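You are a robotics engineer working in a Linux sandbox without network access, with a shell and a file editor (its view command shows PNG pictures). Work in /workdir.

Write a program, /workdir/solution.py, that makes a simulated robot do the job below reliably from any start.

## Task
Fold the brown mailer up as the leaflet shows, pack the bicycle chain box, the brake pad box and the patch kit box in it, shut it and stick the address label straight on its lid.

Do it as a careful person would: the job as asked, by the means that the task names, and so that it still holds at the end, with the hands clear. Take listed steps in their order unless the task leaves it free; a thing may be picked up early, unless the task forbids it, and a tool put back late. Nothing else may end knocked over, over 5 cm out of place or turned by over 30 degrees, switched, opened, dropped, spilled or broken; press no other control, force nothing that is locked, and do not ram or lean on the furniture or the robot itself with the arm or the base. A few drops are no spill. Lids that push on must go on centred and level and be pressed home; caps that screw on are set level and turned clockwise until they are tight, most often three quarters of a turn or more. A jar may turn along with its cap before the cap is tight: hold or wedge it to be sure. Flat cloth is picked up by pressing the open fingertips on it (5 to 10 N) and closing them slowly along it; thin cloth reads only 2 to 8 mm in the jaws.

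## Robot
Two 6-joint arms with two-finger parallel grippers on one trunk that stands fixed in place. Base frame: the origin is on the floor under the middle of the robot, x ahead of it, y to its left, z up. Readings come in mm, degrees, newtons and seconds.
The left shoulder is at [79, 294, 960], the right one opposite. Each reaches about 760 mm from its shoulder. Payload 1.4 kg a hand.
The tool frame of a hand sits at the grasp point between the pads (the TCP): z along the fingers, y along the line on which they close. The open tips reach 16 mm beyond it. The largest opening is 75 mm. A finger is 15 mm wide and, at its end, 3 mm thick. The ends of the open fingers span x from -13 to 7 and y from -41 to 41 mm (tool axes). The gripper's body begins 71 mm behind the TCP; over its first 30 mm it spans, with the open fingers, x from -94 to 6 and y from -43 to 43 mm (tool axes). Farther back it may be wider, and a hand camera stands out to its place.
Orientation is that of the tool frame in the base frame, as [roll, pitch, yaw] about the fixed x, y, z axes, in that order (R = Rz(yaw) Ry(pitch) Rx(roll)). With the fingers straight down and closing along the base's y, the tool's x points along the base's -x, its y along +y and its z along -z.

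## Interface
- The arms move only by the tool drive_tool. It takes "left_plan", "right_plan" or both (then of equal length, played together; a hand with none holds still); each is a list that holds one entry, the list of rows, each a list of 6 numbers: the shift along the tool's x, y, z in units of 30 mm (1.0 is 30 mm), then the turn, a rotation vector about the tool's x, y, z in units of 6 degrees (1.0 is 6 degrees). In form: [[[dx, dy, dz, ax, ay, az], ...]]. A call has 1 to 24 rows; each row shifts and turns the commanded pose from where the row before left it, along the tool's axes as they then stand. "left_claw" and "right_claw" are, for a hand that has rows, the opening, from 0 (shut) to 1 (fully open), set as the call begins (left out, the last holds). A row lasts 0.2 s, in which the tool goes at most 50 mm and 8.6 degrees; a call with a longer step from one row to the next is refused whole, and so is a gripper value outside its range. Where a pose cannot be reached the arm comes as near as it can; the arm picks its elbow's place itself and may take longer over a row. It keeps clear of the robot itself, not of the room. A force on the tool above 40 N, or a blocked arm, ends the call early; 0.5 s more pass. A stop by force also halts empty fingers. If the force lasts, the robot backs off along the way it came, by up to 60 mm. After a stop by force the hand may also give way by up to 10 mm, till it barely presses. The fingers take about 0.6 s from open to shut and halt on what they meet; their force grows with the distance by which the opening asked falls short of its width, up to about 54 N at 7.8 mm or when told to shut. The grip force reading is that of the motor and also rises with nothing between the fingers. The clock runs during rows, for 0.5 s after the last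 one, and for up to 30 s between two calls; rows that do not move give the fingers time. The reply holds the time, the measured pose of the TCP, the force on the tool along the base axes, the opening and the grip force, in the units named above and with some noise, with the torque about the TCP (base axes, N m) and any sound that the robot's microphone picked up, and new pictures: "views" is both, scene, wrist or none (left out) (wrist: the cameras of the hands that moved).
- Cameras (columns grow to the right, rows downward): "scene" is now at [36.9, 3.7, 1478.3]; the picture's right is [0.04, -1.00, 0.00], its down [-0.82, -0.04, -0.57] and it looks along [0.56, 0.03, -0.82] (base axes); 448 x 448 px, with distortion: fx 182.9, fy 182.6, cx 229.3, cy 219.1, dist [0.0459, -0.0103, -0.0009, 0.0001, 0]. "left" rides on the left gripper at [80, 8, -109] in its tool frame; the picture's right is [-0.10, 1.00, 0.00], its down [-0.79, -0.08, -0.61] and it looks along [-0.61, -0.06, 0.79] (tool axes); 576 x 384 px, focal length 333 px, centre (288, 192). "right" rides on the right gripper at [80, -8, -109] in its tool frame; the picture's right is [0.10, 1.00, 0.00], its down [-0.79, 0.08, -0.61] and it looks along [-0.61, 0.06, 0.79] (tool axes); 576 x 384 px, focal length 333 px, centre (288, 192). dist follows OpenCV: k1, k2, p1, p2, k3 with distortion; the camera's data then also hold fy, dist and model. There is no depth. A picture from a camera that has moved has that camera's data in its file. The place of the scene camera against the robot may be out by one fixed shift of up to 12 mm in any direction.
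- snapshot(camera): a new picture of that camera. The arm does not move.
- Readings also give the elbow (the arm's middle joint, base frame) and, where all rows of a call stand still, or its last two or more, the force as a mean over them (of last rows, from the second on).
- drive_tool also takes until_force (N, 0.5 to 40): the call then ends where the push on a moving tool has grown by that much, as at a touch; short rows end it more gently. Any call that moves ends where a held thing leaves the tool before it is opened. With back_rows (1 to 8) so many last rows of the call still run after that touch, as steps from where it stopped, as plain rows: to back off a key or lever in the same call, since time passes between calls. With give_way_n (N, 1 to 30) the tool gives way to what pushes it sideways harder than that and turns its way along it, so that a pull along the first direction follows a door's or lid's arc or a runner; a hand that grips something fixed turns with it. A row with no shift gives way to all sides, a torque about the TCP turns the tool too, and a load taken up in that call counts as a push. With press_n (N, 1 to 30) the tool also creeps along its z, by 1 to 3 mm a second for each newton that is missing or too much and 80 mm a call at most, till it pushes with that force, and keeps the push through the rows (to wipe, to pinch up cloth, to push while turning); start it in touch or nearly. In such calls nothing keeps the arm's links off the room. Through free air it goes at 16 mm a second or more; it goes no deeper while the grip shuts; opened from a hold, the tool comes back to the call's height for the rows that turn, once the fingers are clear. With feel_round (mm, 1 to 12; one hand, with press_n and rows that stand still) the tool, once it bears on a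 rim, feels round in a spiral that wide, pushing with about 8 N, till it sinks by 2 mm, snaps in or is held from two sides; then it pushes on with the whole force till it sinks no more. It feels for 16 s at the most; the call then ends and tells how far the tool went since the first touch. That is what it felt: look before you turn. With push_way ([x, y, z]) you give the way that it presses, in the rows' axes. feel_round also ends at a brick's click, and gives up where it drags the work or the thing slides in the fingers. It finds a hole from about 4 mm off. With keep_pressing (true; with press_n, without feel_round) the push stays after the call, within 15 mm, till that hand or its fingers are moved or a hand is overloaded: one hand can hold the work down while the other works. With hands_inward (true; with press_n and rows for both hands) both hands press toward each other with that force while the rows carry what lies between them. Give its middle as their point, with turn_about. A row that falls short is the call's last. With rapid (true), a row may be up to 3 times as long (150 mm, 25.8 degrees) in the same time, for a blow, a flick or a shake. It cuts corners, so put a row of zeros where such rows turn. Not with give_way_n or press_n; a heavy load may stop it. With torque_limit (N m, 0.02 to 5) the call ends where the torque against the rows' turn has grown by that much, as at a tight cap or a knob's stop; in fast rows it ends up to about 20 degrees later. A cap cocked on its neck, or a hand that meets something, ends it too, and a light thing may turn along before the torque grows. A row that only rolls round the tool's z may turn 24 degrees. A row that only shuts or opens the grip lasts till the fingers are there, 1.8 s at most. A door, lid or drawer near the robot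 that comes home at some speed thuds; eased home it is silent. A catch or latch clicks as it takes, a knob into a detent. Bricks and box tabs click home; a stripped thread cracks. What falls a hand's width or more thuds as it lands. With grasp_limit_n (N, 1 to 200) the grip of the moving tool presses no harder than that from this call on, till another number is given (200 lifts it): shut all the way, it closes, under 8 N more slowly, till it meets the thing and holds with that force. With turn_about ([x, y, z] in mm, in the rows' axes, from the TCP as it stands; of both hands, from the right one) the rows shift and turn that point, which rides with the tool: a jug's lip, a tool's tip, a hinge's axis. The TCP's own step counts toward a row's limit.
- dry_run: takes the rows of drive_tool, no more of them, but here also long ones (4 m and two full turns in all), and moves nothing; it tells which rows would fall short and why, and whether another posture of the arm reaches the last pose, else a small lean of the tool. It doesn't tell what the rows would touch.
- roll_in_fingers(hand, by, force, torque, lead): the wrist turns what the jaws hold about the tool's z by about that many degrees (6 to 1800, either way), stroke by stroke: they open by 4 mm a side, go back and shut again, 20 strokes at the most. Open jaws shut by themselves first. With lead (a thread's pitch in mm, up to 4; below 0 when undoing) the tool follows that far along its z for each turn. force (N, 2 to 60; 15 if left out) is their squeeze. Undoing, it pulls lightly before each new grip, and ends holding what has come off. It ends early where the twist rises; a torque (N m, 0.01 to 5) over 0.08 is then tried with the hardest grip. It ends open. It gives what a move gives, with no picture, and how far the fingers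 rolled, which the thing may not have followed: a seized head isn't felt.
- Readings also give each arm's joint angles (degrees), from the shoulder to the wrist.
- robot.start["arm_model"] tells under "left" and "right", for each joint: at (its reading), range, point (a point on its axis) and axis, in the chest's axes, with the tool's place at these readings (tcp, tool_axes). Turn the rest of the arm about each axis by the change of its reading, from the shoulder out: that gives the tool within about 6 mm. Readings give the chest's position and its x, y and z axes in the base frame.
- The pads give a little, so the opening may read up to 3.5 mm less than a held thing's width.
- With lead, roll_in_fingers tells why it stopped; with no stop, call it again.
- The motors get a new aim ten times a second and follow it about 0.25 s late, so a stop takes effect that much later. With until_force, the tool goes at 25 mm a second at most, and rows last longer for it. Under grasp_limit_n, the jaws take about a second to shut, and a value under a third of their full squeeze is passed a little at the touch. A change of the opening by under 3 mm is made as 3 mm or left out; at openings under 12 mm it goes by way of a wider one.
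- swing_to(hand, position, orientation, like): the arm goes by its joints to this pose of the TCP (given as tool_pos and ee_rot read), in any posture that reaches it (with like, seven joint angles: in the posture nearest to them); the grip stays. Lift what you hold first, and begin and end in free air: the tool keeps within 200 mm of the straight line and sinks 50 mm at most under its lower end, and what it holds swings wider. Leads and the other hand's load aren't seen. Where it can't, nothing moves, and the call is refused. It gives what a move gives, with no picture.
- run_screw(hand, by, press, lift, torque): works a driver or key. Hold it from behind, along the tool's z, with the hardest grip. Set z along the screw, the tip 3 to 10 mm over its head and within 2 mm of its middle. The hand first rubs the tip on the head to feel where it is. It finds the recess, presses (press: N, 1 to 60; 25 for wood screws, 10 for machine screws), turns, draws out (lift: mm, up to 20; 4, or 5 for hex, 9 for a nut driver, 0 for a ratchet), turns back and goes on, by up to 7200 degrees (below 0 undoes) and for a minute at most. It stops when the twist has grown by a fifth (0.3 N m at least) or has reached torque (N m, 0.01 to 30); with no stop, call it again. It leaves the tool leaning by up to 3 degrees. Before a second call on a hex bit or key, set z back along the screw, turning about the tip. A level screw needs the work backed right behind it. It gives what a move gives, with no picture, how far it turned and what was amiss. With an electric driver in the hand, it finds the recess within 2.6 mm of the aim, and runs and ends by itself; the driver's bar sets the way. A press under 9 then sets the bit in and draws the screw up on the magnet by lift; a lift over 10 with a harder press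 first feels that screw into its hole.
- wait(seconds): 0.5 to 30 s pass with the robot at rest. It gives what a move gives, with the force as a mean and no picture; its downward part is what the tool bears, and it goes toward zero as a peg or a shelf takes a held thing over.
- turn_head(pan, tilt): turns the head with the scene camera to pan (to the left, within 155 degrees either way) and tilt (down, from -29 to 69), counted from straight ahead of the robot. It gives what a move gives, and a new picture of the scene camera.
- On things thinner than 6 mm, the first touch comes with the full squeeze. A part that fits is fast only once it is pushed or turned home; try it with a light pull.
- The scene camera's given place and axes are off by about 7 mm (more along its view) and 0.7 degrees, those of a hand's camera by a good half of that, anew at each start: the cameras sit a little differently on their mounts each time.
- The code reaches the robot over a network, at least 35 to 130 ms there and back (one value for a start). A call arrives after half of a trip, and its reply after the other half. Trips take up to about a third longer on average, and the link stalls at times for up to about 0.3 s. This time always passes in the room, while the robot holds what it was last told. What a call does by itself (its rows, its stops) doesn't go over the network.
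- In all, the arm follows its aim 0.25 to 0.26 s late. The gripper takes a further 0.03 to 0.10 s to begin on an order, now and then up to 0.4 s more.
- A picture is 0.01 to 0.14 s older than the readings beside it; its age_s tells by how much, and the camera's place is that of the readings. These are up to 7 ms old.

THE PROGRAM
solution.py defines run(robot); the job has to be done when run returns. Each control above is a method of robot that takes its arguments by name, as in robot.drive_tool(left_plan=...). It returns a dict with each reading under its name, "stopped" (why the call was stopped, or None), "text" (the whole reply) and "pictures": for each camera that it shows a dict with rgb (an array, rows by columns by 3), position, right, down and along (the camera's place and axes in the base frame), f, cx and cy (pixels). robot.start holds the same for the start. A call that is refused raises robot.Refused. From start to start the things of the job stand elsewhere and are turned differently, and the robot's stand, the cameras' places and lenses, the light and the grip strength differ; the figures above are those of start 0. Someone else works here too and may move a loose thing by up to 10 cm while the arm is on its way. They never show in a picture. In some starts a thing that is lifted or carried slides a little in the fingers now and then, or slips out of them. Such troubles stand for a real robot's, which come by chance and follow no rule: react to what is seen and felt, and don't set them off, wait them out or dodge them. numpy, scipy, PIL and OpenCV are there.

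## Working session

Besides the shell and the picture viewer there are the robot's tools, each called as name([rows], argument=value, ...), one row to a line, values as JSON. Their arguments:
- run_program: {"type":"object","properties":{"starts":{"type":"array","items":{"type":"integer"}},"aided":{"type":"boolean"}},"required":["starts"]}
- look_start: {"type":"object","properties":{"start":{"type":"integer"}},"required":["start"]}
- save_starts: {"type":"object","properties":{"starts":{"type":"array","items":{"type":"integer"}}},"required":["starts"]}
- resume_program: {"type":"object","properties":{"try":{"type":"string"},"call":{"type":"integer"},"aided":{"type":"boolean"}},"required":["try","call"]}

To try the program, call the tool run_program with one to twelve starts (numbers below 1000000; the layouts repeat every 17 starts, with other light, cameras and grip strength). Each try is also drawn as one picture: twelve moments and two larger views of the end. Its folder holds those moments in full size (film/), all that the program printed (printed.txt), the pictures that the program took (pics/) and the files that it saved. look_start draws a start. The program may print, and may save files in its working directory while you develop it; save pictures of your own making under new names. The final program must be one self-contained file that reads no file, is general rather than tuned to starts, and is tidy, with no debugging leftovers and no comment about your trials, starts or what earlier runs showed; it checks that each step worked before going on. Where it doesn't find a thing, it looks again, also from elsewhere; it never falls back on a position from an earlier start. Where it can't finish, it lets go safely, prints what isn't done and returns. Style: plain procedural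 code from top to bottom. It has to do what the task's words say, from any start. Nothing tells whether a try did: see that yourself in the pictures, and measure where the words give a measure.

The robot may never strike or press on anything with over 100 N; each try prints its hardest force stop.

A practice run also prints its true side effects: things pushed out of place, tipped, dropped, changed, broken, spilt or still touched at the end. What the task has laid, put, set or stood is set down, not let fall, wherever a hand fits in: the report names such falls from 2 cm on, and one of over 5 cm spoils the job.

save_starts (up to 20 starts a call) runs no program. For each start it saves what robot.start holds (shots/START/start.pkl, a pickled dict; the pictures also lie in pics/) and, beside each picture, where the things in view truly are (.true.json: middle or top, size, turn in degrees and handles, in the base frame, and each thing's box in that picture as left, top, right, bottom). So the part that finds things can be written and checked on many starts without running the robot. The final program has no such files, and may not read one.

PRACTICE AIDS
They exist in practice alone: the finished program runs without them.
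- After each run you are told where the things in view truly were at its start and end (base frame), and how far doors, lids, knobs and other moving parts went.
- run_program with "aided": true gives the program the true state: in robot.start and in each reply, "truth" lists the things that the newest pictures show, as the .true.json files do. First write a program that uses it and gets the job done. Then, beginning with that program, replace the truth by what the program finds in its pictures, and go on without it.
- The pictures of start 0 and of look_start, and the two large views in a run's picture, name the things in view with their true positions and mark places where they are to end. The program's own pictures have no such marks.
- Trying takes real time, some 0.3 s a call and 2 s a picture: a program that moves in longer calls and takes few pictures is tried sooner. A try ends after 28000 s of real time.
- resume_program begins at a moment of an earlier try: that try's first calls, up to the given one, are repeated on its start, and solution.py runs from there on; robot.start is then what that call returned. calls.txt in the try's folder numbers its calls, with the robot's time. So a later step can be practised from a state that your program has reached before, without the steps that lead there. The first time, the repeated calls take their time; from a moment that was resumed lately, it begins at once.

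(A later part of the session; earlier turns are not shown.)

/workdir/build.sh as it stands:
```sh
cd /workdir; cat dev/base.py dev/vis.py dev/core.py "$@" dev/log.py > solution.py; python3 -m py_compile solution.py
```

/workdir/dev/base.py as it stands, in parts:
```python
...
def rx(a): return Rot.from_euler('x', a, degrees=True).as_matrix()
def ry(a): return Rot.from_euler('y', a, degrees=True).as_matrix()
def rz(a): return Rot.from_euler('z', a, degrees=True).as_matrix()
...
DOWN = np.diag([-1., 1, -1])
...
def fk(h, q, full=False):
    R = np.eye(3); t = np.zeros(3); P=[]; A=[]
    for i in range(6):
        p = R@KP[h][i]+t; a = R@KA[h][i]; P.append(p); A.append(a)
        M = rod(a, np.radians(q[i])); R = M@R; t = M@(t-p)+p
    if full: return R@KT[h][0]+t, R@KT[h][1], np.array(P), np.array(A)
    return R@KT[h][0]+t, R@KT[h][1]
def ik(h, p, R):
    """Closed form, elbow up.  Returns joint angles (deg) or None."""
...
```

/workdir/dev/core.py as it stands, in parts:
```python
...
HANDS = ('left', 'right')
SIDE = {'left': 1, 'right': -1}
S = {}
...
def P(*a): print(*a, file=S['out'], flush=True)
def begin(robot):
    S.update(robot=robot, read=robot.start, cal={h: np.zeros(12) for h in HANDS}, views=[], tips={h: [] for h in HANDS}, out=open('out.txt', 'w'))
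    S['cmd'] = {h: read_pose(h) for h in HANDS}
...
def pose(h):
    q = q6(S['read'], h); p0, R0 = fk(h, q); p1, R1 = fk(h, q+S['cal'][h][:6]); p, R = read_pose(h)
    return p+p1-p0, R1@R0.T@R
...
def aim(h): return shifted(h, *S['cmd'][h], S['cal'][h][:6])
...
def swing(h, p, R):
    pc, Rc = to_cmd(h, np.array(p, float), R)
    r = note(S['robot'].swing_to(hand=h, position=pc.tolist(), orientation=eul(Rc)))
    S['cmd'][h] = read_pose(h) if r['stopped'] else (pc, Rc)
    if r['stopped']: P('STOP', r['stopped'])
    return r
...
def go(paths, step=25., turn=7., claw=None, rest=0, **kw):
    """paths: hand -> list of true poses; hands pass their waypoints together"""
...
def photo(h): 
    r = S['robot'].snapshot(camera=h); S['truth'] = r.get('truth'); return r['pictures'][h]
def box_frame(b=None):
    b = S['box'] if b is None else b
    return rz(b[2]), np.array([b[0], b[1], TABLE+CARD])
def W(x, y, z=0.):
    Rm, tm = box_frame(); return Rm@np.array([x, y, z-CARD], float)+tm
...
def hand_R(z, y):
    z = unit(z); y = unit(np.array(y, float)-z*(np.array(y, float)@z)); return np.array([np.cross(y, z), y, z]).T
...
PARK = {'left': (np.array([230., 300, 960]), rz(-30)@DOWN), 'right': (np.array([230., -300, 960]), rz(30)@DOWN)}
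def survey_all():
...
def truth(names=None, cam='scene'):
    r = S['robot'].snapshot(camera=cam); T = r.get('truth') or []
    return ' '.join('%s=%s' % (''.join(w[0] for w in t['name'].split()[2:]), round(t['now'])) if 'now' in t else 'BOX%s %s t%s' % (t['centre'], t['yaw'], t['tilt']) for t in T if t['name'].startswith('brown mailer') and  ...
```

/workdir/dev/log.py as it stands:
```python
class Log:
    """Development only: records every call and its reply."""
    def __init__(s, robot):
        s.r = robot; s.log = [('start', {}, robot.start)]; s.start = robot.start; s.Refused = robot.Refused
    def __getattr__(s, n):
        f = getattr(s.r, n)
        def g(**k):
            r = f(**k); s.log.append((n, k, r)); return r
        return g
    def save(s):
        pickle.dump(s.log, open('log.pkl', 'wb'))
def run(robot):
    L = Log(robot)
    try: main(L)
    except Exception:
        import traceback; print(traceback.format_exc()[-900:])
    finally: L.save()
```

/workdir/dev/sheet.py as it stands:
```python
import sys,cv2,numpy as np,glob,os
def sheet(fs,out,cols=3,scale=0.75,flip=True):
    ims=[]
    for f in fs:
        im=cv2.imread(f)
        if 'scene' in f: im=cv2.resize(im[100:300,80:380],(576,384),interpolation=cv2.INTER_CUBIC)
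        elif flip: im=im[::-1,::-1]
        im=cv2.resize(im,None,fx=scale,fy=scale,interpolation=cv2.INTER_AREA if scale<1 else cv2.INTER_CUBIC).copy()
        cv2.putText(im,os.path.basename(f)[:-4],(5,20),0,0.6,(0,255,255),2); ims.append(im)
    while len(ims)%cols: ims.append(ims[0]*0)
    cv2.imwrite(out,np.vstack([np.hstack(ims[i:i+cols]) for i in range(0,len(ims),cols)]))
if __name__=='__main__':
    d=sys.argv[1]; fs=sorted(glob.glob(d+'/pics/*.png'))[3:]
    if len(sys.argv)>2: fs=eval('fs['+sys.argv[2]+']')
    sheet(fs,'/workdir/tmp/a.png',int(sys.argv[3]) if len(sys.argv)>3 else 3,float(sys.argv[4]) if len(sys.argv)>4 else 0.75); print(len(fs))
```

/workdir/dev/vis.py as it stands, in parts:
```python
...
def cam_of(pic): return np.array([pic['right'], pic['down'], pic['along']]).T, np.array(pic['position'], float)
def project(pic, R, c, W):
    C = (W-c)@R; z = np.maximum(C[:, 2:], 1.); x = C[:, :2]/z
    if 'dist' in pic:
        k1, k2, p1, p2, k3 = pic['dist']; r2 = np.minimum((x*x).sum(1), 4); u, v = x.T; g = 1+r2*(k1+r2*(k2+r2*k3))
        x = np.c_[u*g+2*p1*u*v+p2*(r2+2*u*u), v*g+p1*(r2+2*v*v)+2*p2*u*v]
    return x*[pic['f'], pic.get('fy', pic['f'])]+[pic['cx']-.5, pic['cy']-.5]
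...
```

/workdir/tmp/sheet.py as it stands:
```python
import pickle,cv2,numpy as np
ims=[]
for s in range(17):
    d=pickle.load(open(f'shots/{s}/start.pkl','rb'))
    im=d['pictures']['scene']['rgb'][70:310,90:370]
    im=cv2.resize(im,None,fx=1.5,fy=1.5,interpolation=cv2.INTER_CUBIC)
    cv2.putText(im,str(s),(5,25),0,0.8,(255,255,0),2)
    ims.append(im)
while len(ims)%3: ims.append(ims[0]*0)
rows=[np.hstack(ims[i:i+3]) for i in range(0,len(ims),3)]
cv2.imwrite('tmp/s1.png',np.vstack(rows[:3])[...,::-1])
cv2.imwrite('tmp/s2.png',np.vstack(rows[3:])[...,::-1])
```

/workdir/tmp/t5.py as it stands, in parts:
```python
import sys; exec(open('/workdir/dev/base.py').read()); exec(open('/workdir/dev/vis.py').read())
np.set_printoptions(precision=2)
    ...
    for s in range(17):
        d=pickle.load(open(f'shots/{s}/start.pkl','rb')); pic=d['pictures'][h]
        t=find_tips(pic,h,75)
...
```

```bash
cd /workdir; cat $(ls -d runs/*/ | tail -1)out.txt
```

```text
view left 162 0.12 True
view left 156 0.05 True
view left 168 0.36 True
view left 164 0.14 True
cal [-0.   0.4  0.4  0.   1.8 -0.4  0.4 -1.9 -1.6 -0.2  0.4  0.3] [ 0.  0. -0.  0. -0. -0. -0. -0.  0.  0. -0.  0.] [370.1  -6.1 -98. ] rms 0.73
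view right 159 0.08 True
view right 125 0.09 True
view right 142 0.1 True
view right 141 0.12 True
cal [ 1.5  0.4  0.3  0.   1.7  0.1  0.4 -2.2 -1.5 -0.2  0.5  0.4] [-0.6  0.3  0.8  1.5  1.1 -0.1 -5.1  2.9  4.7 -0.1 -0.3 -0.3] [362.2 -14.9 -99. ] rms 0.89
CALLS 28
down 8 tip [ 0.9  0.  10.9] rot [-0.1 -0.2  0.1] [-1.96, 0.49, 0.79] dq [-0.1 -0.5  0.2 -0.   0.   0.2]
down 3 tip [ 1.  -0.3  6.2] rot [-0.1 -0.2  0.1] [-1.82, 0.74, 0.58] dq [-0.1 -0.4 -0.1  0.2  0.   0.2]
down 0 tip [ 1.7 -0.2  4.1] rot [-0.1 -0.3  0.1] [0.09, -0.2, 0.71] dq [-0.1 -0.4 -0.2  0.2  0.   0.2]
down -3 tip [ 0.6 -0.1  0.2] rot [-0.1 -0.2  0.1] [-1.47, 0.62, 0.47] dq [-0.1 -0.5  0.1  0.1  0.   0.2]
down -6 tip [ 0.7  0.  -2.3] rot [-0.  -0.1  0.1] [-0.07, 0.24, 0.48] dq [ 0.  -0.4 -0.   0.3  0.   0.2]
down -10 tip [ 0.4  0.  -5. ] rot [-0.  -0.   0.1] [-0.34, 0.3, 2.6] dq [-0.1 -0.5 -0.2  0.6  0.   0.2]
down -15 tip [ 0.5  0.  -5.3] rot [-0.  -0.1  0.1] [2.8, -0.63, 3.86] dq [-0.1 -0.9 -0.4  1.2  0.   0.2]
down -20 tip [ 0.5  0.1 -5.6] rot [-0.  -0.1  0.1] [-1.7, 0.77, 6.01] dq [-0.1 -1.4 -0.5  1.8  0.   0.2]
down -30 tip [ 0.5  0.  -6.1] rot [-0.  -0.1  0.1] [-2.67, 0.69, 8.09] dq [-0.1 -2.4 -0.8  3.2  0.   0.2]
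p15 8 tip [ 1.2 -0.3 12.1] rot [-0.1 -0.6 -0.2] [0.59, 0.09, 0.64] dq [-0.  -0.7  0.2 -0.1 -0.  -0.2]
p15 -8 tip [ 0.9 -0.1 -4.8] rot [-0.1 -0.4 -0.2] [-0.04, 0.0, 1.36] dq [-0.  -0.5  0.1 -0.1 -0.  -0.2]
p-15 unreachable
p40 8 tip [ 1.2 -0.5 10.3] rot [-0.3  0.   0.1] [-0.6, 0.06, 1.26] dq [-0.1 -0.2 -0.3  0.5 -0.2  0.1]
p40 -8 tip [ 1.7 -1.3 -4.3] rot [-0.3 -0.2  0. ] [-0.57, 0.5, 2.26] dq [-0.1 -0.4 -0.3  0.4 -0.2  0.1]
r20 8 tip [ 0.4 -0.9 11.8] rot [-0.1 -0.3  0.3] [-0.49, 0.0, 0.83] dq [ 0.  -0.6  0.2 -0.   0.   0.3]
r20 -8 tip [ 0.6 -1.3 -4.5] rot [-0.1 -0.2  0.2] [-1.24, 0.19, 1.11] dq [ 0.1 -0.5  0.1  0.   0.   0.3]
r45 8 tip [ 1.  -0.1 10.9] rot [ 0.5 -0.2  0.2] [-0.75, 0.11, 1.17] dq [ 0.1 -0.5  0.1 -0.   0.4  0.3]
r45 3 tip [0.2 0.1 5.1] rot [ 0.5 -0.   0.2] [-1.46, -0.2, 0.52] dq [ 0.1 -0.5  0.1  0.1  0.4  0.3]
r45 0 tip [-0.  -0.1  1.8] rot [0.5 0.1 0.2] [-1.75, 0.2, 0.66] dq [ 0.1 -0.5  0.1  0.2  0.4  0.3]
r45 -3 tip [1.  0.5 0.1] rot [ 0.5 -0.2  0.2] [-0.16, 0.2, 0.9] dq [ 0.  -0.6  0.1  0.1  0.4  0.2]
r45 -6 tip [ 0.5  0.4 -3.7] rot [ 0.5 -0.1  0.2] [-0.96, -0.11, 0.85] dq [ 0.  -0.5  0.2  0.1  0.4  0.2]
r45 -10 tip [ 1.   0.1 -6.6] rot [ 0.4 -0.2  0.2] [-2.58, 0.19, 2.21] dq [ 0.1 -0.7  0.2 -0.   0.4  0.2]
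r45 -15 tip [ 0.9  0.1 -6.9] rot [ 0.3 -0.2  0.2] [-2.92, 0.24, 2.75] dq [ 0.  -1.2  0.3  0.6  0.2  0.2]
r45 -20 tip [ 0.5 -0.9 -7. ] rot [-0.2 -0.   0.2] [-2.35, 0.54, 3.77] dq [ 0.  -1.7  0.4  1.1 -0.2  0.3]
r45 -30 tip [ 0.4 -1.8 -7.8] rot [-1.6  0.5  0.5] [-4.09, 2.51, 6.58] dq [-0.3 -2.6  0.4  2.1 -1.7  0.4]
r65 8 tip [-0.5 -0.7 12.1] rot [ 0.4 -0.3  0.1] [-2.15, -0.78, 1.78] dq [ 0.1 -1.2  1.2 -0.7  0.4  0.5]
r65 -8 tip [ 4.3 -2.  13.1] rot [-1.   0.5  0.5] [-4.7, -0.69, 6.74] dq [ 0.  -2.2 -0.1  1.4 -1.   1.4]
o20 8 tip [ 0.4 -1.  12.2] rot [-0.2 -0.2  0. ] [-1.98, 0.53, 0.67] dq [ 0.1 -0.6  0.2  0.1 -0.1  0.1]
o20 -8 tip [ 0.8 -1.1 -2.6] rot [-0.3 -0.4  0. ] [-0.02, 0.18, 0.92] dq [ 0.1 -0.9  0.4 -0.  -0.1  0.1]
o45 8 tip [ 0.6 -0.4 11.8] rot [ 0.3 -0.2 -0.2] [-1.15, -0.3, 0.69] dq [ 0.2 -0.4 -0.3  0.6  0.3 -0.1]
o45 -8 tip [ 0.5 -0.4 -3.7] rot [ 0.3 -0.2 -0.2] [-0.72, -0.03, 0.96] dq [ 0.2 -0.5 -0.2  0.6  0.3 -0.1]
o60 8 tip [-0.   0.1 10.5] rot [ 0.4 -0.2 -0.1] [-0.14, 0.08, 0.9] dq [ 0.1 -0.5  0.1  0.3  0.5  0. ]
o60 -8 tip [-0.2 -0.2 -3. ] rot [ 0.3 -0.1 -0. ] [-2.26, -0.46, 2.89] dq [ 0.1 -0.9  0.3  0.6  0.4  0. ]
o70 8 tip [-0.9 -0.1  9.5] rot [ 0.6  0.1 -0.1] [-1.35, -0.69, 0.86] dq [ 0.2 -0.5  0.1  0.5  0.6 -0.1]
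o70 -8 tip [ 1.2 -3.  10.2] rot [-1.1  0.8  0.3] [-1.91, 0.14, 4.44] dq [ 0.1 -1.9 -0.1  1.5 -1.1  1.2]
```

```bash
cd /workdir
cat >> dev/core.py <<'E'
def restore(robot, path):
    begin(robot); S.update(pickle.load(open(path, 'rb'))); S['read'] = robot.start
def keep(name):
    pickle.dump({k: v for k, v in S.items() if k not in ('robot', 'out')}, open(name+'.pkl', 'wb')); P('KEEP', name, S.get('base', 0)+len(S['robot'].log)-1)
def M(p): Rm, tm = box_frame(); return Rm.T@(np.array(p)-tm)+[0, 0, CARD]
def BR(): return rz(S['box'][2])
def TIP(w=0, s=0): return np.array([2., s*(w/2+1.1), 11.5])
def place(pt, R, tip=TIP()): return W(*pt)-R@tip, R
def where(h, tip=TIP()): p, R = pose(h); return M(p+R@tip)
def MR(yaw=0, pitch=0, roll=0):
    """tool orientation in the mailer frame: yaw 0 = body toward the lid, jaws along x; pitch>0 fingers lean to the body side; roll>0 fingers lean to +x"""
    return BR()@rz(90+yaw)@ry(-pitch)@rx(-roll)@DOWN
E
cat > dev/e4.py <<'E'
def main(robot):
    restore(robot,'/workdir/runs/006_start1/state.pkl'); S['base']=28
    Rr=MR(30,10,-20)
    swing('right',*place((20,0,60),Rr)); go({'right':[place((20,0,5),Rr),place((20,0,-30),Rr)]},claw={'right':0},step=10)
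    P('right',where('right'),S['read']['right_wrist_force'])
    h='left'
    def st(n): P(n,where(h,t),S['read']['left_wrist_force'],truth(cam='left'))
    first=True
    for roll,w,dz in ((55,40,-6),(30,40,-6),(10,40,-6)):
        R=MR(0,0,roll); t=TIP(w,1)
        if first: swing(h,*place((-220,22,50),R,t)); first=False
        go({h:[place((-216,22,30),R,t),place((-216,22,dz),R,t)]},claw={h:w},step=12); st('down %d'%roll)
        go({h:[place((-180,22,dz),R,t)]},step=6); st('in')
        go({h:[place((-180,22,8),R,t)]},step=3); st('up8')
        go({h:[place((-178,22,20),R,t)]},step=4); st('up20')
        go({h:[place((-230,22,30),R,t)]},step=10); st('out')
E
sh build.sh dev/e4.py
```

```text
(no output)
```

resume_program(try="runs/006_start1", call=28, aided=true)

```text
start 1: the program ran to its end; ended at 61 s after 33 calls; force stops 0; side effects: spares mailer is still touched; picture: runs/007_start1/film.png
truly, at the start (base frame, mm): brown mailer middle [370.0, -9.0, 751.0], turned -98.0 degrees; bicycle chain box middle [367.0, 281.0, 760.0], turned -141.0 degrees; brown mailer inside top [374.0, -10.0, 753.0], turned -98.0 degrees; brake pad box middle [512.0, 241.0, 759.0], turned -166.0 degrees; patch kit box middle [328.0, -309.0, 760.0], turned 170.0 degrees; address label middle [419.0, -367.0, 826.0], turned -91.0 degrees; brown mailer left front ear middle [311.0, 106.0, 751.0], turned to -0.0 degrees (shut 90.0, open 0.0); brown mailer left outer wall middle [386.0, 105.0, 751.0], turned to -0.0 degrees (shut 90.0, open 0.0); brown mailer left wall top middle [391.0, 136.0, 751.0], turned to -0.0 degrees (shut 90.0, open 0.0); brown mailer left inner wall middle [395.0, 166.0, 751.0], turned to -0.0 degrees (shut 90.0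, open 0.0); brown mailer right outer wall middle [353.0, -124.0, 751.0], turned to -0.0 degrees (shut 90.0, open 0.0); brown mailer right front ear middle [281.0, -104.0, 751.0], turned to -0.0 degrees (shut 90.0, open 0.0); brown mailer right wall top middle [349.0, -155.0, 751.0], turned to -0.0 degrees (shut 90.0, open 0.0); brown mailer right inner wall middle [345.0, -185.0, 751.0], turned to -0.0 degrees (shut 90.0, open 0.0); brown mailer front wall middle [294.0, 1.0, 751.0], turned to 0.0 degrees (shut 90.0, open 0.0); brown mailer left back ear middle [459.0, 85.0, 751.0], turned to 0.0 degrees (shut 90.0, open 0.0)
truly, at the end (base frame, mm): brown mailer middle [370.0, -9.0, 751.0], turned -98.0 degrees; bicycle chain box middle [367.0, 281.0, 760.0], turned -141.0 degrees; brown mailer inside top [374.0, -10.0, 753.0], turned -98.0 degrees; brake pad box middle [513.0, 231.0, 759.0], turned -166.0 degrees; patch kit box middle [328.0, -309.0, 760.0], turned 170.0 degrees; brown mailer left inner wall middle [395.0, 166.0, 752.0], turned to 0.8 degrees (shut 90.0, open 0.0); brown mailer back wall middle [446.0, -20.0, 751.0], turned to 0.0 degrees (shut 90.0, open 0.0); brown mailer left wall top middle [391.0, 136.0, 752.0], turned to 0.7 degrees (shut 90.0, open 0.0); brown mailer front wall middle [295.0, 2.0, 752.0], turned to 0.0 degrees (shut 90.0, open 0.0); brown mailer right outer wall middle [353.0, -124.0, 752.0], turned to 0.0 degrees (shut 90.0, open 0.0); brown mailer left outer wall middle [387.0, 106.0, 751.0], turned to -0.0 degrees (shut 90.0, open 0.0); brown mailer right back ear middle [429.0, -125.0, 752.0], turned to 0.0 degrees (shut 90.0, open 0.0); brown mailer right front ear middle [281.0, -104.0, 752.0], turned to 0.0 degrees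 (shut 90.0, open 0.0); brown mailer left back ear middle [459.0, 85.0, 752.0], turned to 0.0 degrees (shut 90.0, open 0.0); brown mailer right wall top middle [349.0, -155.0, 752.0], turned to -0.0 degrees (shut 90.0, open 0.0); brown mailer lid middle [520.0, -31.0, 751.0], turned to -0.0 degrees (shut 90.0, open 0.0)
truly, parts that move: brown mailer left front ear turns from 90 (shut) to 0 (open) degrees: -0 at the start, -0 to -0 on the way, 0 at the end; brown mailer left outer wall turns from 90 (shut) to 0 (open) degrees: -0 at the start, -0 to 4.2 on the way, -0 at the end; brown mailer left wall top turns from 90 (shut) to 0 (open) degrees: -0 at the start, -0 to 4.1 on the way, 0.7 at the end; brown mailer left inner wall turns from 90 (shut) to 0 (open) degrees: -0 at the start, -0 to 4.2 on the way, 0.8 at the end; brown mailer right outer wall turns from 90 (shut) to 0 (open) degrees: -0 at the start, -0 to -0 on the way, 0 at the end; brown mailer right front ear turns from 90 (shut) to 0 (open) degrees: -0 at the start, -0 to -0 on the way, 0 at the end; brown mailer right wall top turns from 90 (shut) to 0 (open) degrees: -0 at the start, -0 to -0 on the way, -0 at the end; brown mailer right inner wall turns from 90 (shut) to 0 (open) degrees: -0 at the start, -0 to -0 on the way, -0 at the end
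```

```bash
cd /workdir; cat > last.sh <<'E'
d=$(ls -d /workdir/runs/*/ | tail -1); cat ${d}out.txt | tail -${N:-60}; [ -n "$1" ] && python3 /workdir/dev/sheet.py $d "$@"
E
sh last.sh : 5 0.48
```

```text
right [17.6  0.   1.9] [-3.2, -6.6, 17.7]
down 55 [-217.1   22.4   -0.7] [-0.6, -0.1, 2.9] BOX[370.0, -9.0, 751.0] -98.0 t0 liw=0 bw=0 lwt=0 fw=0 row=0 low=0 rbe=0 rfe=0 lbe=0 rwt=0
in [-203.7   26.4   -0.2] [1.9, 11.8, 6.3] BOX[370.0, -9.0, 751.0] -98.0 t0 liw=0 lwt=0 bw=0 fw=0 row=0 low=0 rbe=0 lbe=0 rfe=0 rwt=0
up8 [-203.6   25.5    1. ] [2.8, 8.3, 1.0] BOX[370.0, -9.0, 751.0] -98.0 t0 liw=0 lwt=0 bw=0 fw=0 row=0 low=0 rbe=0 lbe=0 rfe=0 rwt=0
up20 [-202.7   25.6    9.3] [1.0, 9.0, 0.2] BOX[370.0, -9.0, 751.0] -98.0 t0 liw=4 lwt=4 bw=0 fw=0 row=0 low=0 rbe=0 lbe=0 rfe=0 rwt=0
out [-231.6   20.6   28.4] [-2.7, -1.1, 0.5] BOX[370.0, -9.0, 751.0] -98.0 t0 bw=0 liw=1 fw=0 row=0 lwt=1 rbe=0 rfe=0 rwt=0 low=0 lbe=0
down 30 [-215.2   23.8   -1.2] [-1.0, 1.1, 5.8] BOX[370.0, -9.0, 751.0] -98.0 t0 liw=1 lwt=1 bw=0 fw=0 low=0 row=0 rbe=0 lbe=0 rfe=0 rwt=0
in [-202.8   26.3   -0.7] [2.3, 6.0, 5.5] BOX[370.0, -9.0, 751.0] -98.0 t0 liw=1 lwt=1 bw=0 low=0 fw=0 row=0 lbe=0 rbe=0 rfe=0 rwt=0
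up8 [-203.1   26.1    0.6] [3.7, 5.7, 0.3] BOX[370.0, -9.0, 751.0] -98.0 t0 liw=1 lwt=1 bw=0 low=0 fw=0 row=0 lbe=0 rbe=0 rfe=0 rwt=0
up20 [-202.1   25.9   12.7] [2.4, 5.1, -0.4] BOX[370.0, -9.0, 751.0] -98.0 t0 liw=4 lwt=4 bw=0 fw=0 low=3 row=0 lbe=0 rbe=0 rfe=0 rwt=0
out [-232.    20.9   27.8] [1.2, -0.9, -1.1] BOX[370.0, -9.0, 751.0] -98.0 t0 liw=1 bw=0 fw=0 lwt=1 row=0 rbe=0 low=0 rfe=0 rwt=0 lbe=0
down 10 [-215.6   22.9   -0.5] [-1.5, 0.0, 4.8] BOX[370.0, -9.0, 751.0] -98.0 t0 liw=1 lwt=1 bw=0 low=0 fw=0 row=0 lbe=0 rbe=0 rfe=0 rwt=0
in [-201.5   22.1   -0.1] [-1.8, 5.7, 2.7] BOX[370.0, -9.0, 751.0] -98.0 t0 liw=1 lwt=1 low=0 bw=0 fw=0 row=0 lbe=0 rbe=0 rfe=0 rwt=0
up8 [-201.8   21.8    2.1] [0.4, 4.5, -2.2] BOX[370.0, -9.0, 751.0] -98.0 t0 liw=1 lwt=1 low=1 bw=0 fw=0 row=0 lbe=0 rbe=0 rfe=0 rwt=0
up20 [-200.6   22.2   15.1] [2.8, 3.1, -2.1] BOX[370.0, -9.0, 751.0] -98.0 t0 liw=3 lwt=4 bw=0 low=4 fw=0 row=0 lbe=0 rbe=0 rfe=0 rwt=0
out [-230.2   22.2   27.1] [1.2, -0.4, -1.2] BOX[370.0, -9.0, 751.0] -98.0 t0 liw=1 bw=0 lwt=1 fw=0 row=0 low=0 rbe=0 rfe=0 lbe=0 rwt=0
12
```

```bash
cd /workdir
cat >> dev/core.py <<'E'
def FR(z, y): return BR()@hand_R(z, y)
def lean(az, tilt): return np.array([np.sin(np.radians(tilt))*np.cos(np.radians(az)), np.sin(np.radians(tilt))*np.sin(np.radians(az)), -np.cos(np.radians(tilt))])
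E
cat > dev/e4.py <<'E'
def main(robot):
    restore(robot,'/workdir/runs/006_start1/state.pkl'); S['base']=28
    Rr=FR(lean(170,30),[0,-1,0]); Rr=MR(60,20,-20)
    swing('right',*place((45,25,60),Rr)); go({'right':[place((45,25,5),Rr),place((45,25,-30),Rr)]},claw={'right':0},step=10)
    P('right',where('right'),S['read']['right_wrist_force'])
    h='left'; t=TIP()
    def st(n): P(n,where(h,t),S['read']['left_wrist_force'],truth(cam='left'))
    R=FR(lean(90,30),[0,1,0]); X=-45
    swing(h,*place((X,-120,50),R,t))
    go({h:[place((X,-116,30),R,t),place((X,-116,-5),R,t)]},claw={h:0},step=12)
    go({h:[place((X,-85,-5),R,t)]},step=6); st('in')
    def arc(a,r): return place((X,-49.2-r*np.cos(np.radians(a)),r*np.sin(np.radians(a))),R,t)
    go({h:[arc(a,38) for a in (10,20,30,40)]},step=4); st('40')
    go({h:[arc(a,38) for a in (50,60)]},step=4); st('60')
    go({h:[arc(30,45)]},step=6); st('back')
    go({h:[arc(a,40) for a in (50,70,90)]},step=6); st('90')
    go({h:[arc(a,42) for a in (50,)]},step=6); st('back')
    robot.wait(seconds=10); st('wait')
    go({h:[arc(a,45) for a in (70,90,110)]},step=6); st('110')
    go({h:[arc(a,45) for a in (90,60)]},step=6); st('back')
    robot.wait(seconds=10); st('wait')
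    go({h:[arc(60,45),place((X,-90,90),R,t)]},step=12)
    # side flap
    R=MR(0,0,30); Y=0
    go({h:[place((-220,22,90),R,t)]})
    go({h:[place((-216,22,30),R,t),place((-216,22,-5),R,t),place((-185,22,-5),R,t)]},step=8)
    def arc(a,r): return place((-88.4-r*np.cos(np.radians(a)),22,r*np.sin(np.radians(a))),R,t)
    go({h:[arc(a,98) for a in (5,10,15,20)]},step=4); st('s20')
    go({h:[arc(a,95) for a in (30,40)]},step=6); st('s40')
    go({h:[arc(40,60),arc(45,42)]},step=6); st('s45')
    go({h:[arc(30,42)]},step=6); st('back')
E
sh build.sh dev/e4.py
```

```text
(no output)
```

resume_program(try="runs/006_start1", call=28, aided=true)

```text
start 1: the program ran to its end; ended at 34 s after 3 calls; force stops 0; side effects: spares mailer is still touched; picture: runs/008_start1/film.png
truly, at the start (base frame, mm): brown mailer middle [370.0, -9.0, 751.0], turned -98.0 degrees; bicycle chain box middle [367.0, 281.0, 760.0], turned -141.0 degrees; brown mailer inside top [374.0, -10.0, 753.0], turned -98.0 degrees; brake pad box middle [512.0, 241.0, 759.0], turned -166.0 degrees; patch kit box middle [328.0, -309.0, 760.0], turned 170.0 degrees; address label middle [419.0, -367.0, 826.0], turned -91.0 degrees; brown mailer left front ear middle [311.0, 106.0, 751.0], turned to -0.0 degrees (shut 90.0, open 0.0); brown mailer left outer wall middle [386.0, 105.0, 751.0], turned to -0.0 degrees (shut 90.0, open 0.0); brown mailer left wall top middle [391.0, 136.0, 751.0], turned to -0.0 degrees (shut 90.0, open 0.0); brown mailer left inner wall middle [395.0, 166.0, 751.0], turned to -0.0 degrees (shut 90.0, open 0.0); brown mailer right outer wall middle [353.0, -124.0, 751.0], turned to -0.0 degrees (shut 90.0, open 0.0); brown mailer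 right front ear middle [281.0, -104.0, 751.0], turned to -0.0 degrees (shut 90.0, open 0.0); brown mailer right wall top middle [349.0, -155.0, 751.0], turned to -0.0 degrees (shut 90.0, open 0.0); brown mailer right inner wall middle [345.0, -185.0, 751.0], turned to -0.0 degrees (shut 90.0, open 0.0); brown mailer front wall middle [294.0, 1.0, 751.0], turned to 0.0 degrees (shut 90.0, open 0.0); brown mailer left back ear middle [459.0, 85.0, 751.0], turned to 0.0 degrees (shut 90.0, open 0.0)
truly, at the end (base frame, mm): brown mailer middle [370.0, -9.0, 751.0], turned -98.0 degrees; bicycle chain box middle [367.0, 281.0, 760.0], turned -141.0 degrees; brown mailer inside top [374.0, -10.0, 753.0], turned -98.0 degrees; brake pad box middle [512.0, 241.0, 759.0], turned -166.0 degrees; patch kit box middle [328.0, -309.0, 760.0], turned 170.0 degrees; address label middle [419.0, -367.0, 826.0], turned -91.0 degrees; brown mailer back wall middle [446.0, -20.0, 751.0], turned to 0.0 degrees (shut 90.0, open 0.0); brown mailer right back ear middle [429.0, -125.0, 751.0], turned to 0.0 degrees (shut 90.0, open 0.0); brown mailer right outer wall middle [353.0, -124.0, 751.0], turned to 0.0 degrees (shut 90.0, open 0.0); brown mailer right wall top middle [349.0, -155.0, 751.0], turned to -0.0 degrees (shut 90.0, open 0.0); brown mailer front wall middle [294.0, 1.0, 752.0], turned to -0.0 degrees (shut 90.0, open 0.0); brown mailer right front ear middle [281.0, -104.0, 751.0], turned to 0.0 degrees (shut 90.0, open 0.0); brown mailer lid middle [520.0, -31.0, 751.0], turned to -0.0 degrees (shut 90.0, open 0.0); brown mailer right lid wing middle [506.0, -127.0, 751.0], turned to 0.0 degrees (shut 90.0, open 0.0); brown mailer right inner wall middle [345.0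, -184.0, 752.0], turned to -0.0 degrees (shut 90.0, open 0.0); brown mailer left back ear middle [459.0, 85.0, 751.0], turned to 0.0 degrees (shut 90.0, open 0.0)
truly, parts that move: brown mailer left front ear turns from 90 (shut) to 0 (open) degrees: -0 at the start, -0 to -0 on the way, -0 at the end; brown mailer left outer wall turns from 90 (shut) to 0 (open) degrees: -0 at the start, -0 to -0 on the way, -0 at the end; brown mailer left wall top turns from 90 (shut) to 0 (open) degrees: -0 at the start, -0 to -0 on the way, -0 at the end; brown mailer left inner wall turns from 90 (shut) to 0 (open) degrees: -0 at the start, -0 to -0 on the way, -0 at the end; brown mailer right outer wall turns from 90 (shut) to 0 (open) degrees: -0 at the start, -0 to -0 on the way, 0 at the end; brown mailer right front ear turns from 90 (shut) to 0 (open) degrees: -0 at the start, -0 to -0 on the way, 0 at the end; brown mailer right wall top turns from 90 (shut) to 0 (open) degrees: -0 at the start, -0 to -0 on the way, -0 at the end; brown mailer right inner wall turns from 90 (shut) to 0 (open) degrees: -0 at the start, -0 to -0 on the way, -0 at the end
Traceback (most recent call last):
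  File "solution.py", line 308, in run
    try: main(L)
         ~~~~^^^
  File "solution.py", line 272, in main
    swing(h,*place((X,-120,50),R,t))
    ~~~~~^^^^^^^^^^^^^^^^^^^^^^^^^^^
  File "solution.py", line 154, in swing
    r = note(S['robot'].swing_to(hand=h, position=pc.tolist(), orientation=eul(Rc)))
             ~~~~~~~~~~~~~~~~~~~^^^^^^^^^^^^^^^^^^^^^^^^^^^^^^^^^^^^^^^^^^^^^^^^^^^
  File "solution.py", line 302, in g
    r = f(**k); s.log.append((n, k, r)); return r
Refused: it found no way there; nothing moved
```

```bash
cd /workdir; sh last.sh : 5 0.48
```

```text
right [42.7 25.6  2.1] [-0.5, -5.3, 17.0]Traceback (most recent call last):
  File "/workdir/dev/sheet.py", line 15, in <module>
    sheet(fs,'/workdir/tmp/a.png',int(sys.argv[3]) if len(sys.argv)>3 else 3,float(sys.argv[4]) if len(sys.argv)>4 else 0.75); print(len(fs))
    ~~~~~^^^^^^^^^^^^^^^^^^^^^^^^^^^^^^^^^^^^^^^^^^^^^^^^^^^^^^^^^^^^^^^^^^^^^^^^^^^^^^^^^^^^^^^^^^^^^^^^^^^^^^^^^^^^^^^^^^^^
  File "/workdir/dev/sheet.py", line 11, in sheet
    cv2.imwrite(out,np.vstack([np.hstack(ims[i:i+cols]) for i in range(0,len(ims),cols)]))
                    ~~~~~~~~~^^^^^^^^^^^^^^^^^^^^^^^^^^^^^^^^^^^^^^^^^^^^^^^^^^^^^^^^^^^^
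    return _nx.concatenate(arrs, 0, dtype=dtype, casting=casting)
           ~~~~~~~~~~~~~~~^^^^^^^^^^^^^^^^^^^^^^^^^^^^^^^^^^^^^^^
ValueError: need at least one array to concatenate
```

View /workdir/tmp/a.png

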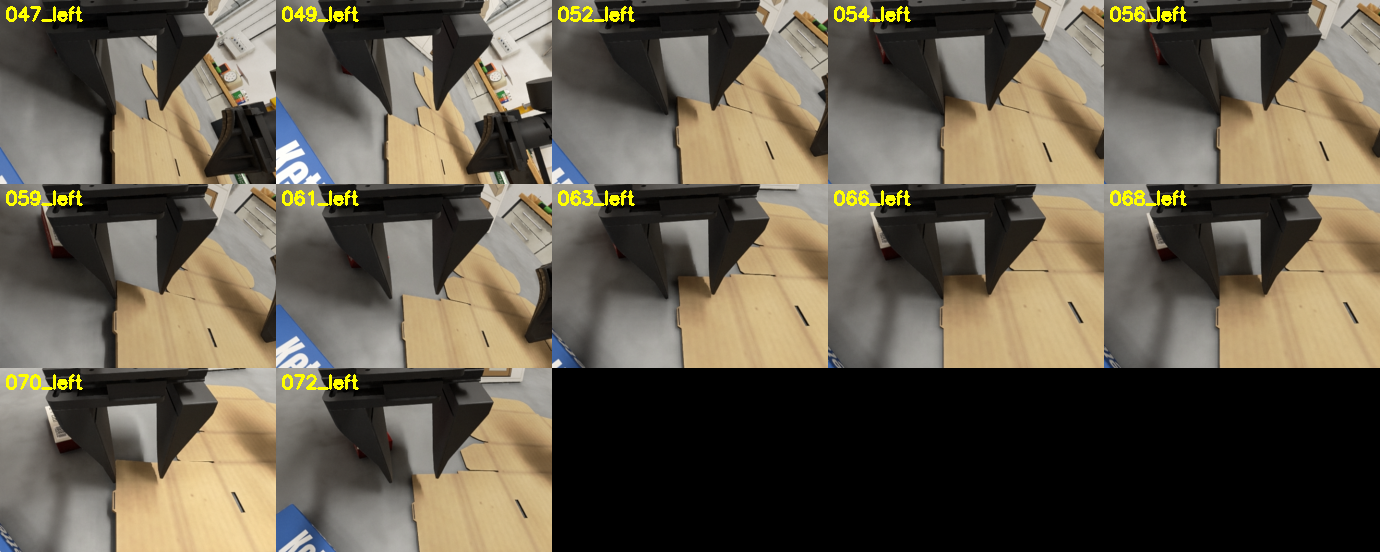

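```bash
cd /workdir; cat > tmp/t6.py <<'E'
import sys; exec(open('/workdir/dev/base.py').read()); exec(open('/workdir/dev/vis.py').read())
ims=[]
for s in range(17):
    d=pickle.load(open(f'shots/{s}/start.pkl','rb')); pic=d['pictures']['scene']; R,c=cam_of(pic)
    k=4.5; Y,X=np.meshgrid(np.arange(700,-700,-k),np.arange(1100,150,-k))
    uv=project(pic,R,c,np.c_[X.ravel(),Y.ravel(),np.full(X.size,750)]).astype(np.float32)
    im=cv2.remap(pic['rgb'],uv[:,0].reshape(X.shape),uv[:,1].reshape(X.shape),cv2.INTER_CUBIC)
    for x in range(200,1100,100):
        for y in range(-600,700,100): cv2.circle(im,(int((700-y)/k),int((1100-x)/k)),2 if (x,y)==(400,0) else 1,(255,0,255),-1)
    cv2.putText(im,str(s),(5,25),0,0.8,(255,255,0),2); ims.append(im)
while len(ims)%4: ims.append(ims[0]*0)
cv2.imwrite('tmp/a.png',np.vstack([np.hstack(ims[i:i+4]) for i in range(0,len(ims),4)])[...,::-1])
E
python3 tmp/t6.py
```

```text
(no output)
```

View /workdir/tmp/a.png

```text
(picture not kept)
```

```bash
cd /workdir
python3 - <<'E'
s=open('/workdir/dev/core.py').read()
a=s.index('def MR('); s=s[:a]+'''def HR(h, yaw=0, pitch=0, roll=0):
    """yaw 0: body toward the lid, jaws across; yaw>0 body turns to the far side; pitch>0 fingers lean to the body's side; roll>0 fingers lean to the far side"""
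    s = SIDE[h]; return BR()@rz(90-s*yaw)@ry(-pitch)@rx(-s*roll)@DOWN
def put(h, pt, R, tip=TIP()): return place((-SIDE[h]*pt[0], pt[1], pt[2]), R, tip)
def got(h, tip=TIP()): return where(h, tip)*[-SIDE[h], 1, 1]
def other(h): return 'right' if h == 'left' else 'left'
def capsules(h, p, R):
    q = ik(h, p, R)
    if q is None: return None
    _, _, J, _ = fk(h, q, True); T = lambda *v: p+R@np.array(v, float)
    return [(J[1], J[2], 45), (J[2], J[3], 42), (J[3], J[4], 42), (J[4], T(-44, 0, -110), 36), (T(-78, 26, -86), T(-8, 26, -86), 20), (T(-78, -26, -86), T(-8, -26, -86), 20),
            (T(0, 0, 5), T(-25, 0, -60), 10), (T(-20, 0, -112), T(80, 0, -112), 16)]
def beads(caps):
    t = np.linspace(0, 1, 9)[:, None]
    return np.vstack([a+(b-a)*t for a, b, r in caps]), np.repeat([r for a, b, r in caps], 9)
def gap(A, B):
    a, ra = beads(capsules('left', *A)); b, rb = beads(capsules('right', *B))
    return (np.linalg.norm(a[:, None]-b, axis=2)-ra[:, None]-rb).min()
'''
open('/workdir/dev/core.py','w').write(s)
E
cat > dev/e4.py <<'E'
def main(robot):
    begin(robot)
    m=[t for t in robot.start['truth'] if t['name']=='brown mailer'][0]
    S['box']=np.array([m['centre'][0],m['centre'][1],m['yaw']]); S['lay']=0; S['lays']={}
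    for h in HANDS: swing(h,*PARK[h])
    survey_all(); keep('cal')
    Rr=HR('right',20,25,25)
    swing('right',*put('right',(45,15,60),Rr)); go({'right':[put('right',(45,15,5),Rr),put('right',(45,15,-25),Rr)]},claw={'right':0},step=10)
    P('right',where('right'),S['read']['right_wrist_force'])
    h='left'; t=TIP()
    def st(n): P(n,got(h,t),S['read']['left_wrist_force'],truth(cam='left'))
    R=HR(h,0,40,10); X=45
    P('gap',gap(put(h,(X,-120,50),R),aim('right')),gap(put(h,(X,-30,50),R),aim('right')))
    swing(h,*put(h,(X,-120,50),R,t))
    go({h:[put(h,(X,-114,30),R,t),put(h,(X,-114,-5),R,t)]},claw={h:0},step=12)
    go({h:[put(h,(X,-85,-5),R,t)]},step=6); st('in')
    def arc(a,r): return put(h,(X,-49.2-r*np.cos(np.radians(a)),r*np.sin(np.radians(a))),R,t)
    go({h:[arc(a,38) for a in (10,20,30,40)]},step=4); st('40')
    go({h:[arc(a,38) for a in (50,60)]},step=4); st('60')
    go({h:[arc(25,50)]},step=6); st('back')
    go({h:[arc(a,42) for a in (50,70,90)]},step=6); st('90')
    go({h:[arc(a,45) for a in (40,)]},step=6); st('back')
    robot.wait(seconds=10); st('wait')
    go({h:[arc(a,45) for a in (70,90,115)]},step=6); st('115')
    go({h:[arc(a,45) for a in (90,50)]},step=6); st('back')
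    robot.wait(seconds=10); st('wait')
    go({h:[put(h,(X,-100,90),R,t)]},step=12)
    R=HR(h,0,20,25)
    go({h:[put(h,(216,22,90),R,t)]})
    go({h:[put(h,(216,22,30),R,t),put(h,(216,22,-5),R,t),put(h,(185,22,-5),R,t)]},step=8)
    def arc(a,r): return put(h,(88.4+r*np.cos(np.radians(a)),22,r*np.sin(np.radians(a))),R,t)
    go({h:[arc(a,98) for a in (5,10,15,20)]},step=4); st('s20')
    go({h:[arc(a,95) for a in (30,40)]},step=6); st('s40')
    go({h:[arc(40,60),arc(45,42)]},step=6); st('s45')
    go({h:[arc(30,42)]},step=6); st('back')
E
sh build.sh dev/e4.py
```

```text
(no output)
```

run_program(starts=[2], aided=true)

```text
start 2: the program ran to its end; ended at 94 s after 63 calls; force stops 0; side effects: spares mailer is still touched; picture: runs/009_start2/film.png
truly, at the start (base frame, mm): brown mailer middle [465.0, -18.0, 751.0], turned -94.0 degrees; bicycle chain box middle [426.0, 272.0, 760.0], turned 103.0 degrees; brown mailer inside top [469.0, -19.0, 753.0], turned -94.0 degrees; patch kit box middle [453.0, -437.0, 760.0], turned 0.0 degrees; address label middle [599.0, -314.0, 826.0], turned -80.0 degrees; brown mailer right front ear middle [382.0, -118.0, 751.0], turned to -0.0 degrees (shut 90.0, open 0.0); brown mailer right inner wall middle [452.0, -195.0, 751.0], turned to -0.0 degrees (shut 90.0, open 0.0); brown mailer right wall top middle [454.0, -165.0, 751.0], turned to -0.0 degrees (shut 90.0, open 0.0); brown mailer left front ear middle [398.0, 93.0, 751.0], turned to -0.0 degrees (shut 90.0, open 0.0); brown mailer right outer wall middle [456.0, -134.0, 751.0], turned to -0.0 degrees (shut 90.0, open 0.0); brown mailer front wall middle [389.0, -13.0, 751.0], turned to 0.0 degrees (shut 90.0, open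 0.0); brown mailer left outer wall middle [474.0, 97.0, 751.0], turned to -0.0 degrees (shut 90.0, open 0.0); brown mailer left wall top middle [476.0, 128.0, 751.0], turned to -0.0 degrees (shut 90.0, open 0.0); brown mailer left inner wall middle [478.0, 158.0, 751.0], turned to -0.0 degrees (shut 90.0, open 0.0); brown mailer right back ear middle [532.0, -130.0, 751.0], turned to 0.0 degrees (shut 90.0, open 0.0); brown mailer left back ear middle [548.0, 82.0, 751.0], turned to 0.0 degrees (shut 90.0, open 0.0)
truly, at the end (base frame, mm): brown mailer middle [474.0, -9.0, 751.0], turned -94.0 degrees; bicycle chain box middle [426.0, 272.0, 760.0], turned 103.0 degrees; brown mailer inside top [478.0, -10.0, 753.0], turned -94.0 degrees; brake pad box middle [596.0, 279.0, 759.0], turned 172.0 degrees; brown mailer left outer wall middle [482.0, 106.0, 752.0], turned to 0.0 degrees (shut 90.0, open 0.0); brown mailer left wall top middle [485.0, 137.0, 752.0], turned to -0.0 degrees (shut 90.0, open 0.0); brown mailer right outer wall middle [466.0, -125.0, 752.0], turned to 0.0 degrees (shut 90.0, open 0.0); brown mailer left back ear middle [557.0, 91.0, 752.0], turned to 0.0 degrees (shut 90.0, open 0.0); brown mailer left inner wall middle [487.0, 167.0, 752.0], turned to 0.0 degrees (shut 90.0, open 0.0); brown mailer back wall middle [551.0, -15.0, 752.0], turned to 0.0 degrees (shut 90.0, open 0.0); brown mailer right back ear middle [542.0, -120.0, 752.0], turned to 0.0 degrees (shut 90.0, open 0.0); brown mailer right wall top middle [464.0, -156.0, 752.0], turned to -0.0 degrees (shut 90.0, open 0.0); brown mailer left front ear middle [407.0, 102.0, 752.0], turned to 0.0 degrees (shut 90.0, open 0.0); brown mailer right front ear middle [392.0, -110.0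, 752.0], turned to 0.0 degrees (shut 90.0, open 0.0); brown mailer front wall middle [398.0, -4.0, 752.0], turned to 0.0 degrees (shut 90.0, open 0.0); brown mailer right inner wall middle [462.0, -186.0, 752.0], turned to -0.0 degrees (shut 90.0, open 0.0)
truly, parts that move: brown mailer right front ear turns from 90 (shut) to 0 (open) degrees: -0 at the start, -0 to -0 on the way, 0 at the end; brown mailer right inner wall turns from 90 (shut) to 0 (open) degrees: -0 at the start, -0 to -0 on the way, -0 at the end; brown mailer right wall top turns from 90 (shut) to 0 (open) degrees: -0 at the start, -0 to -0 on the way, -0 at the end; brown mailer left front ear turns from 90 (shut) to 0 (open) degrees: -0 at the start, -0 to -0 on the way, 0 at the end; brown mailer right outer wall turns from 90 (shut) to 0 (open) degrees: -0 at the start, -0 to -0 on the way, 0 at the end; brown mailer front wall turns from 90 (shut) to 0 (open) degrees: 0 at the start, 0 to 0 on the way, 0 at the end; brown mailer left outer wall turns from 90 (shut) to 0 (open) degrees: -0 at the start, -0 to -0 on the way, 0 at the end; brown mailer left wall top turns from 90 (shut) to 0 (open) degrees: -0 at the start, -0 to -0 on the way, -0 at the end
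```

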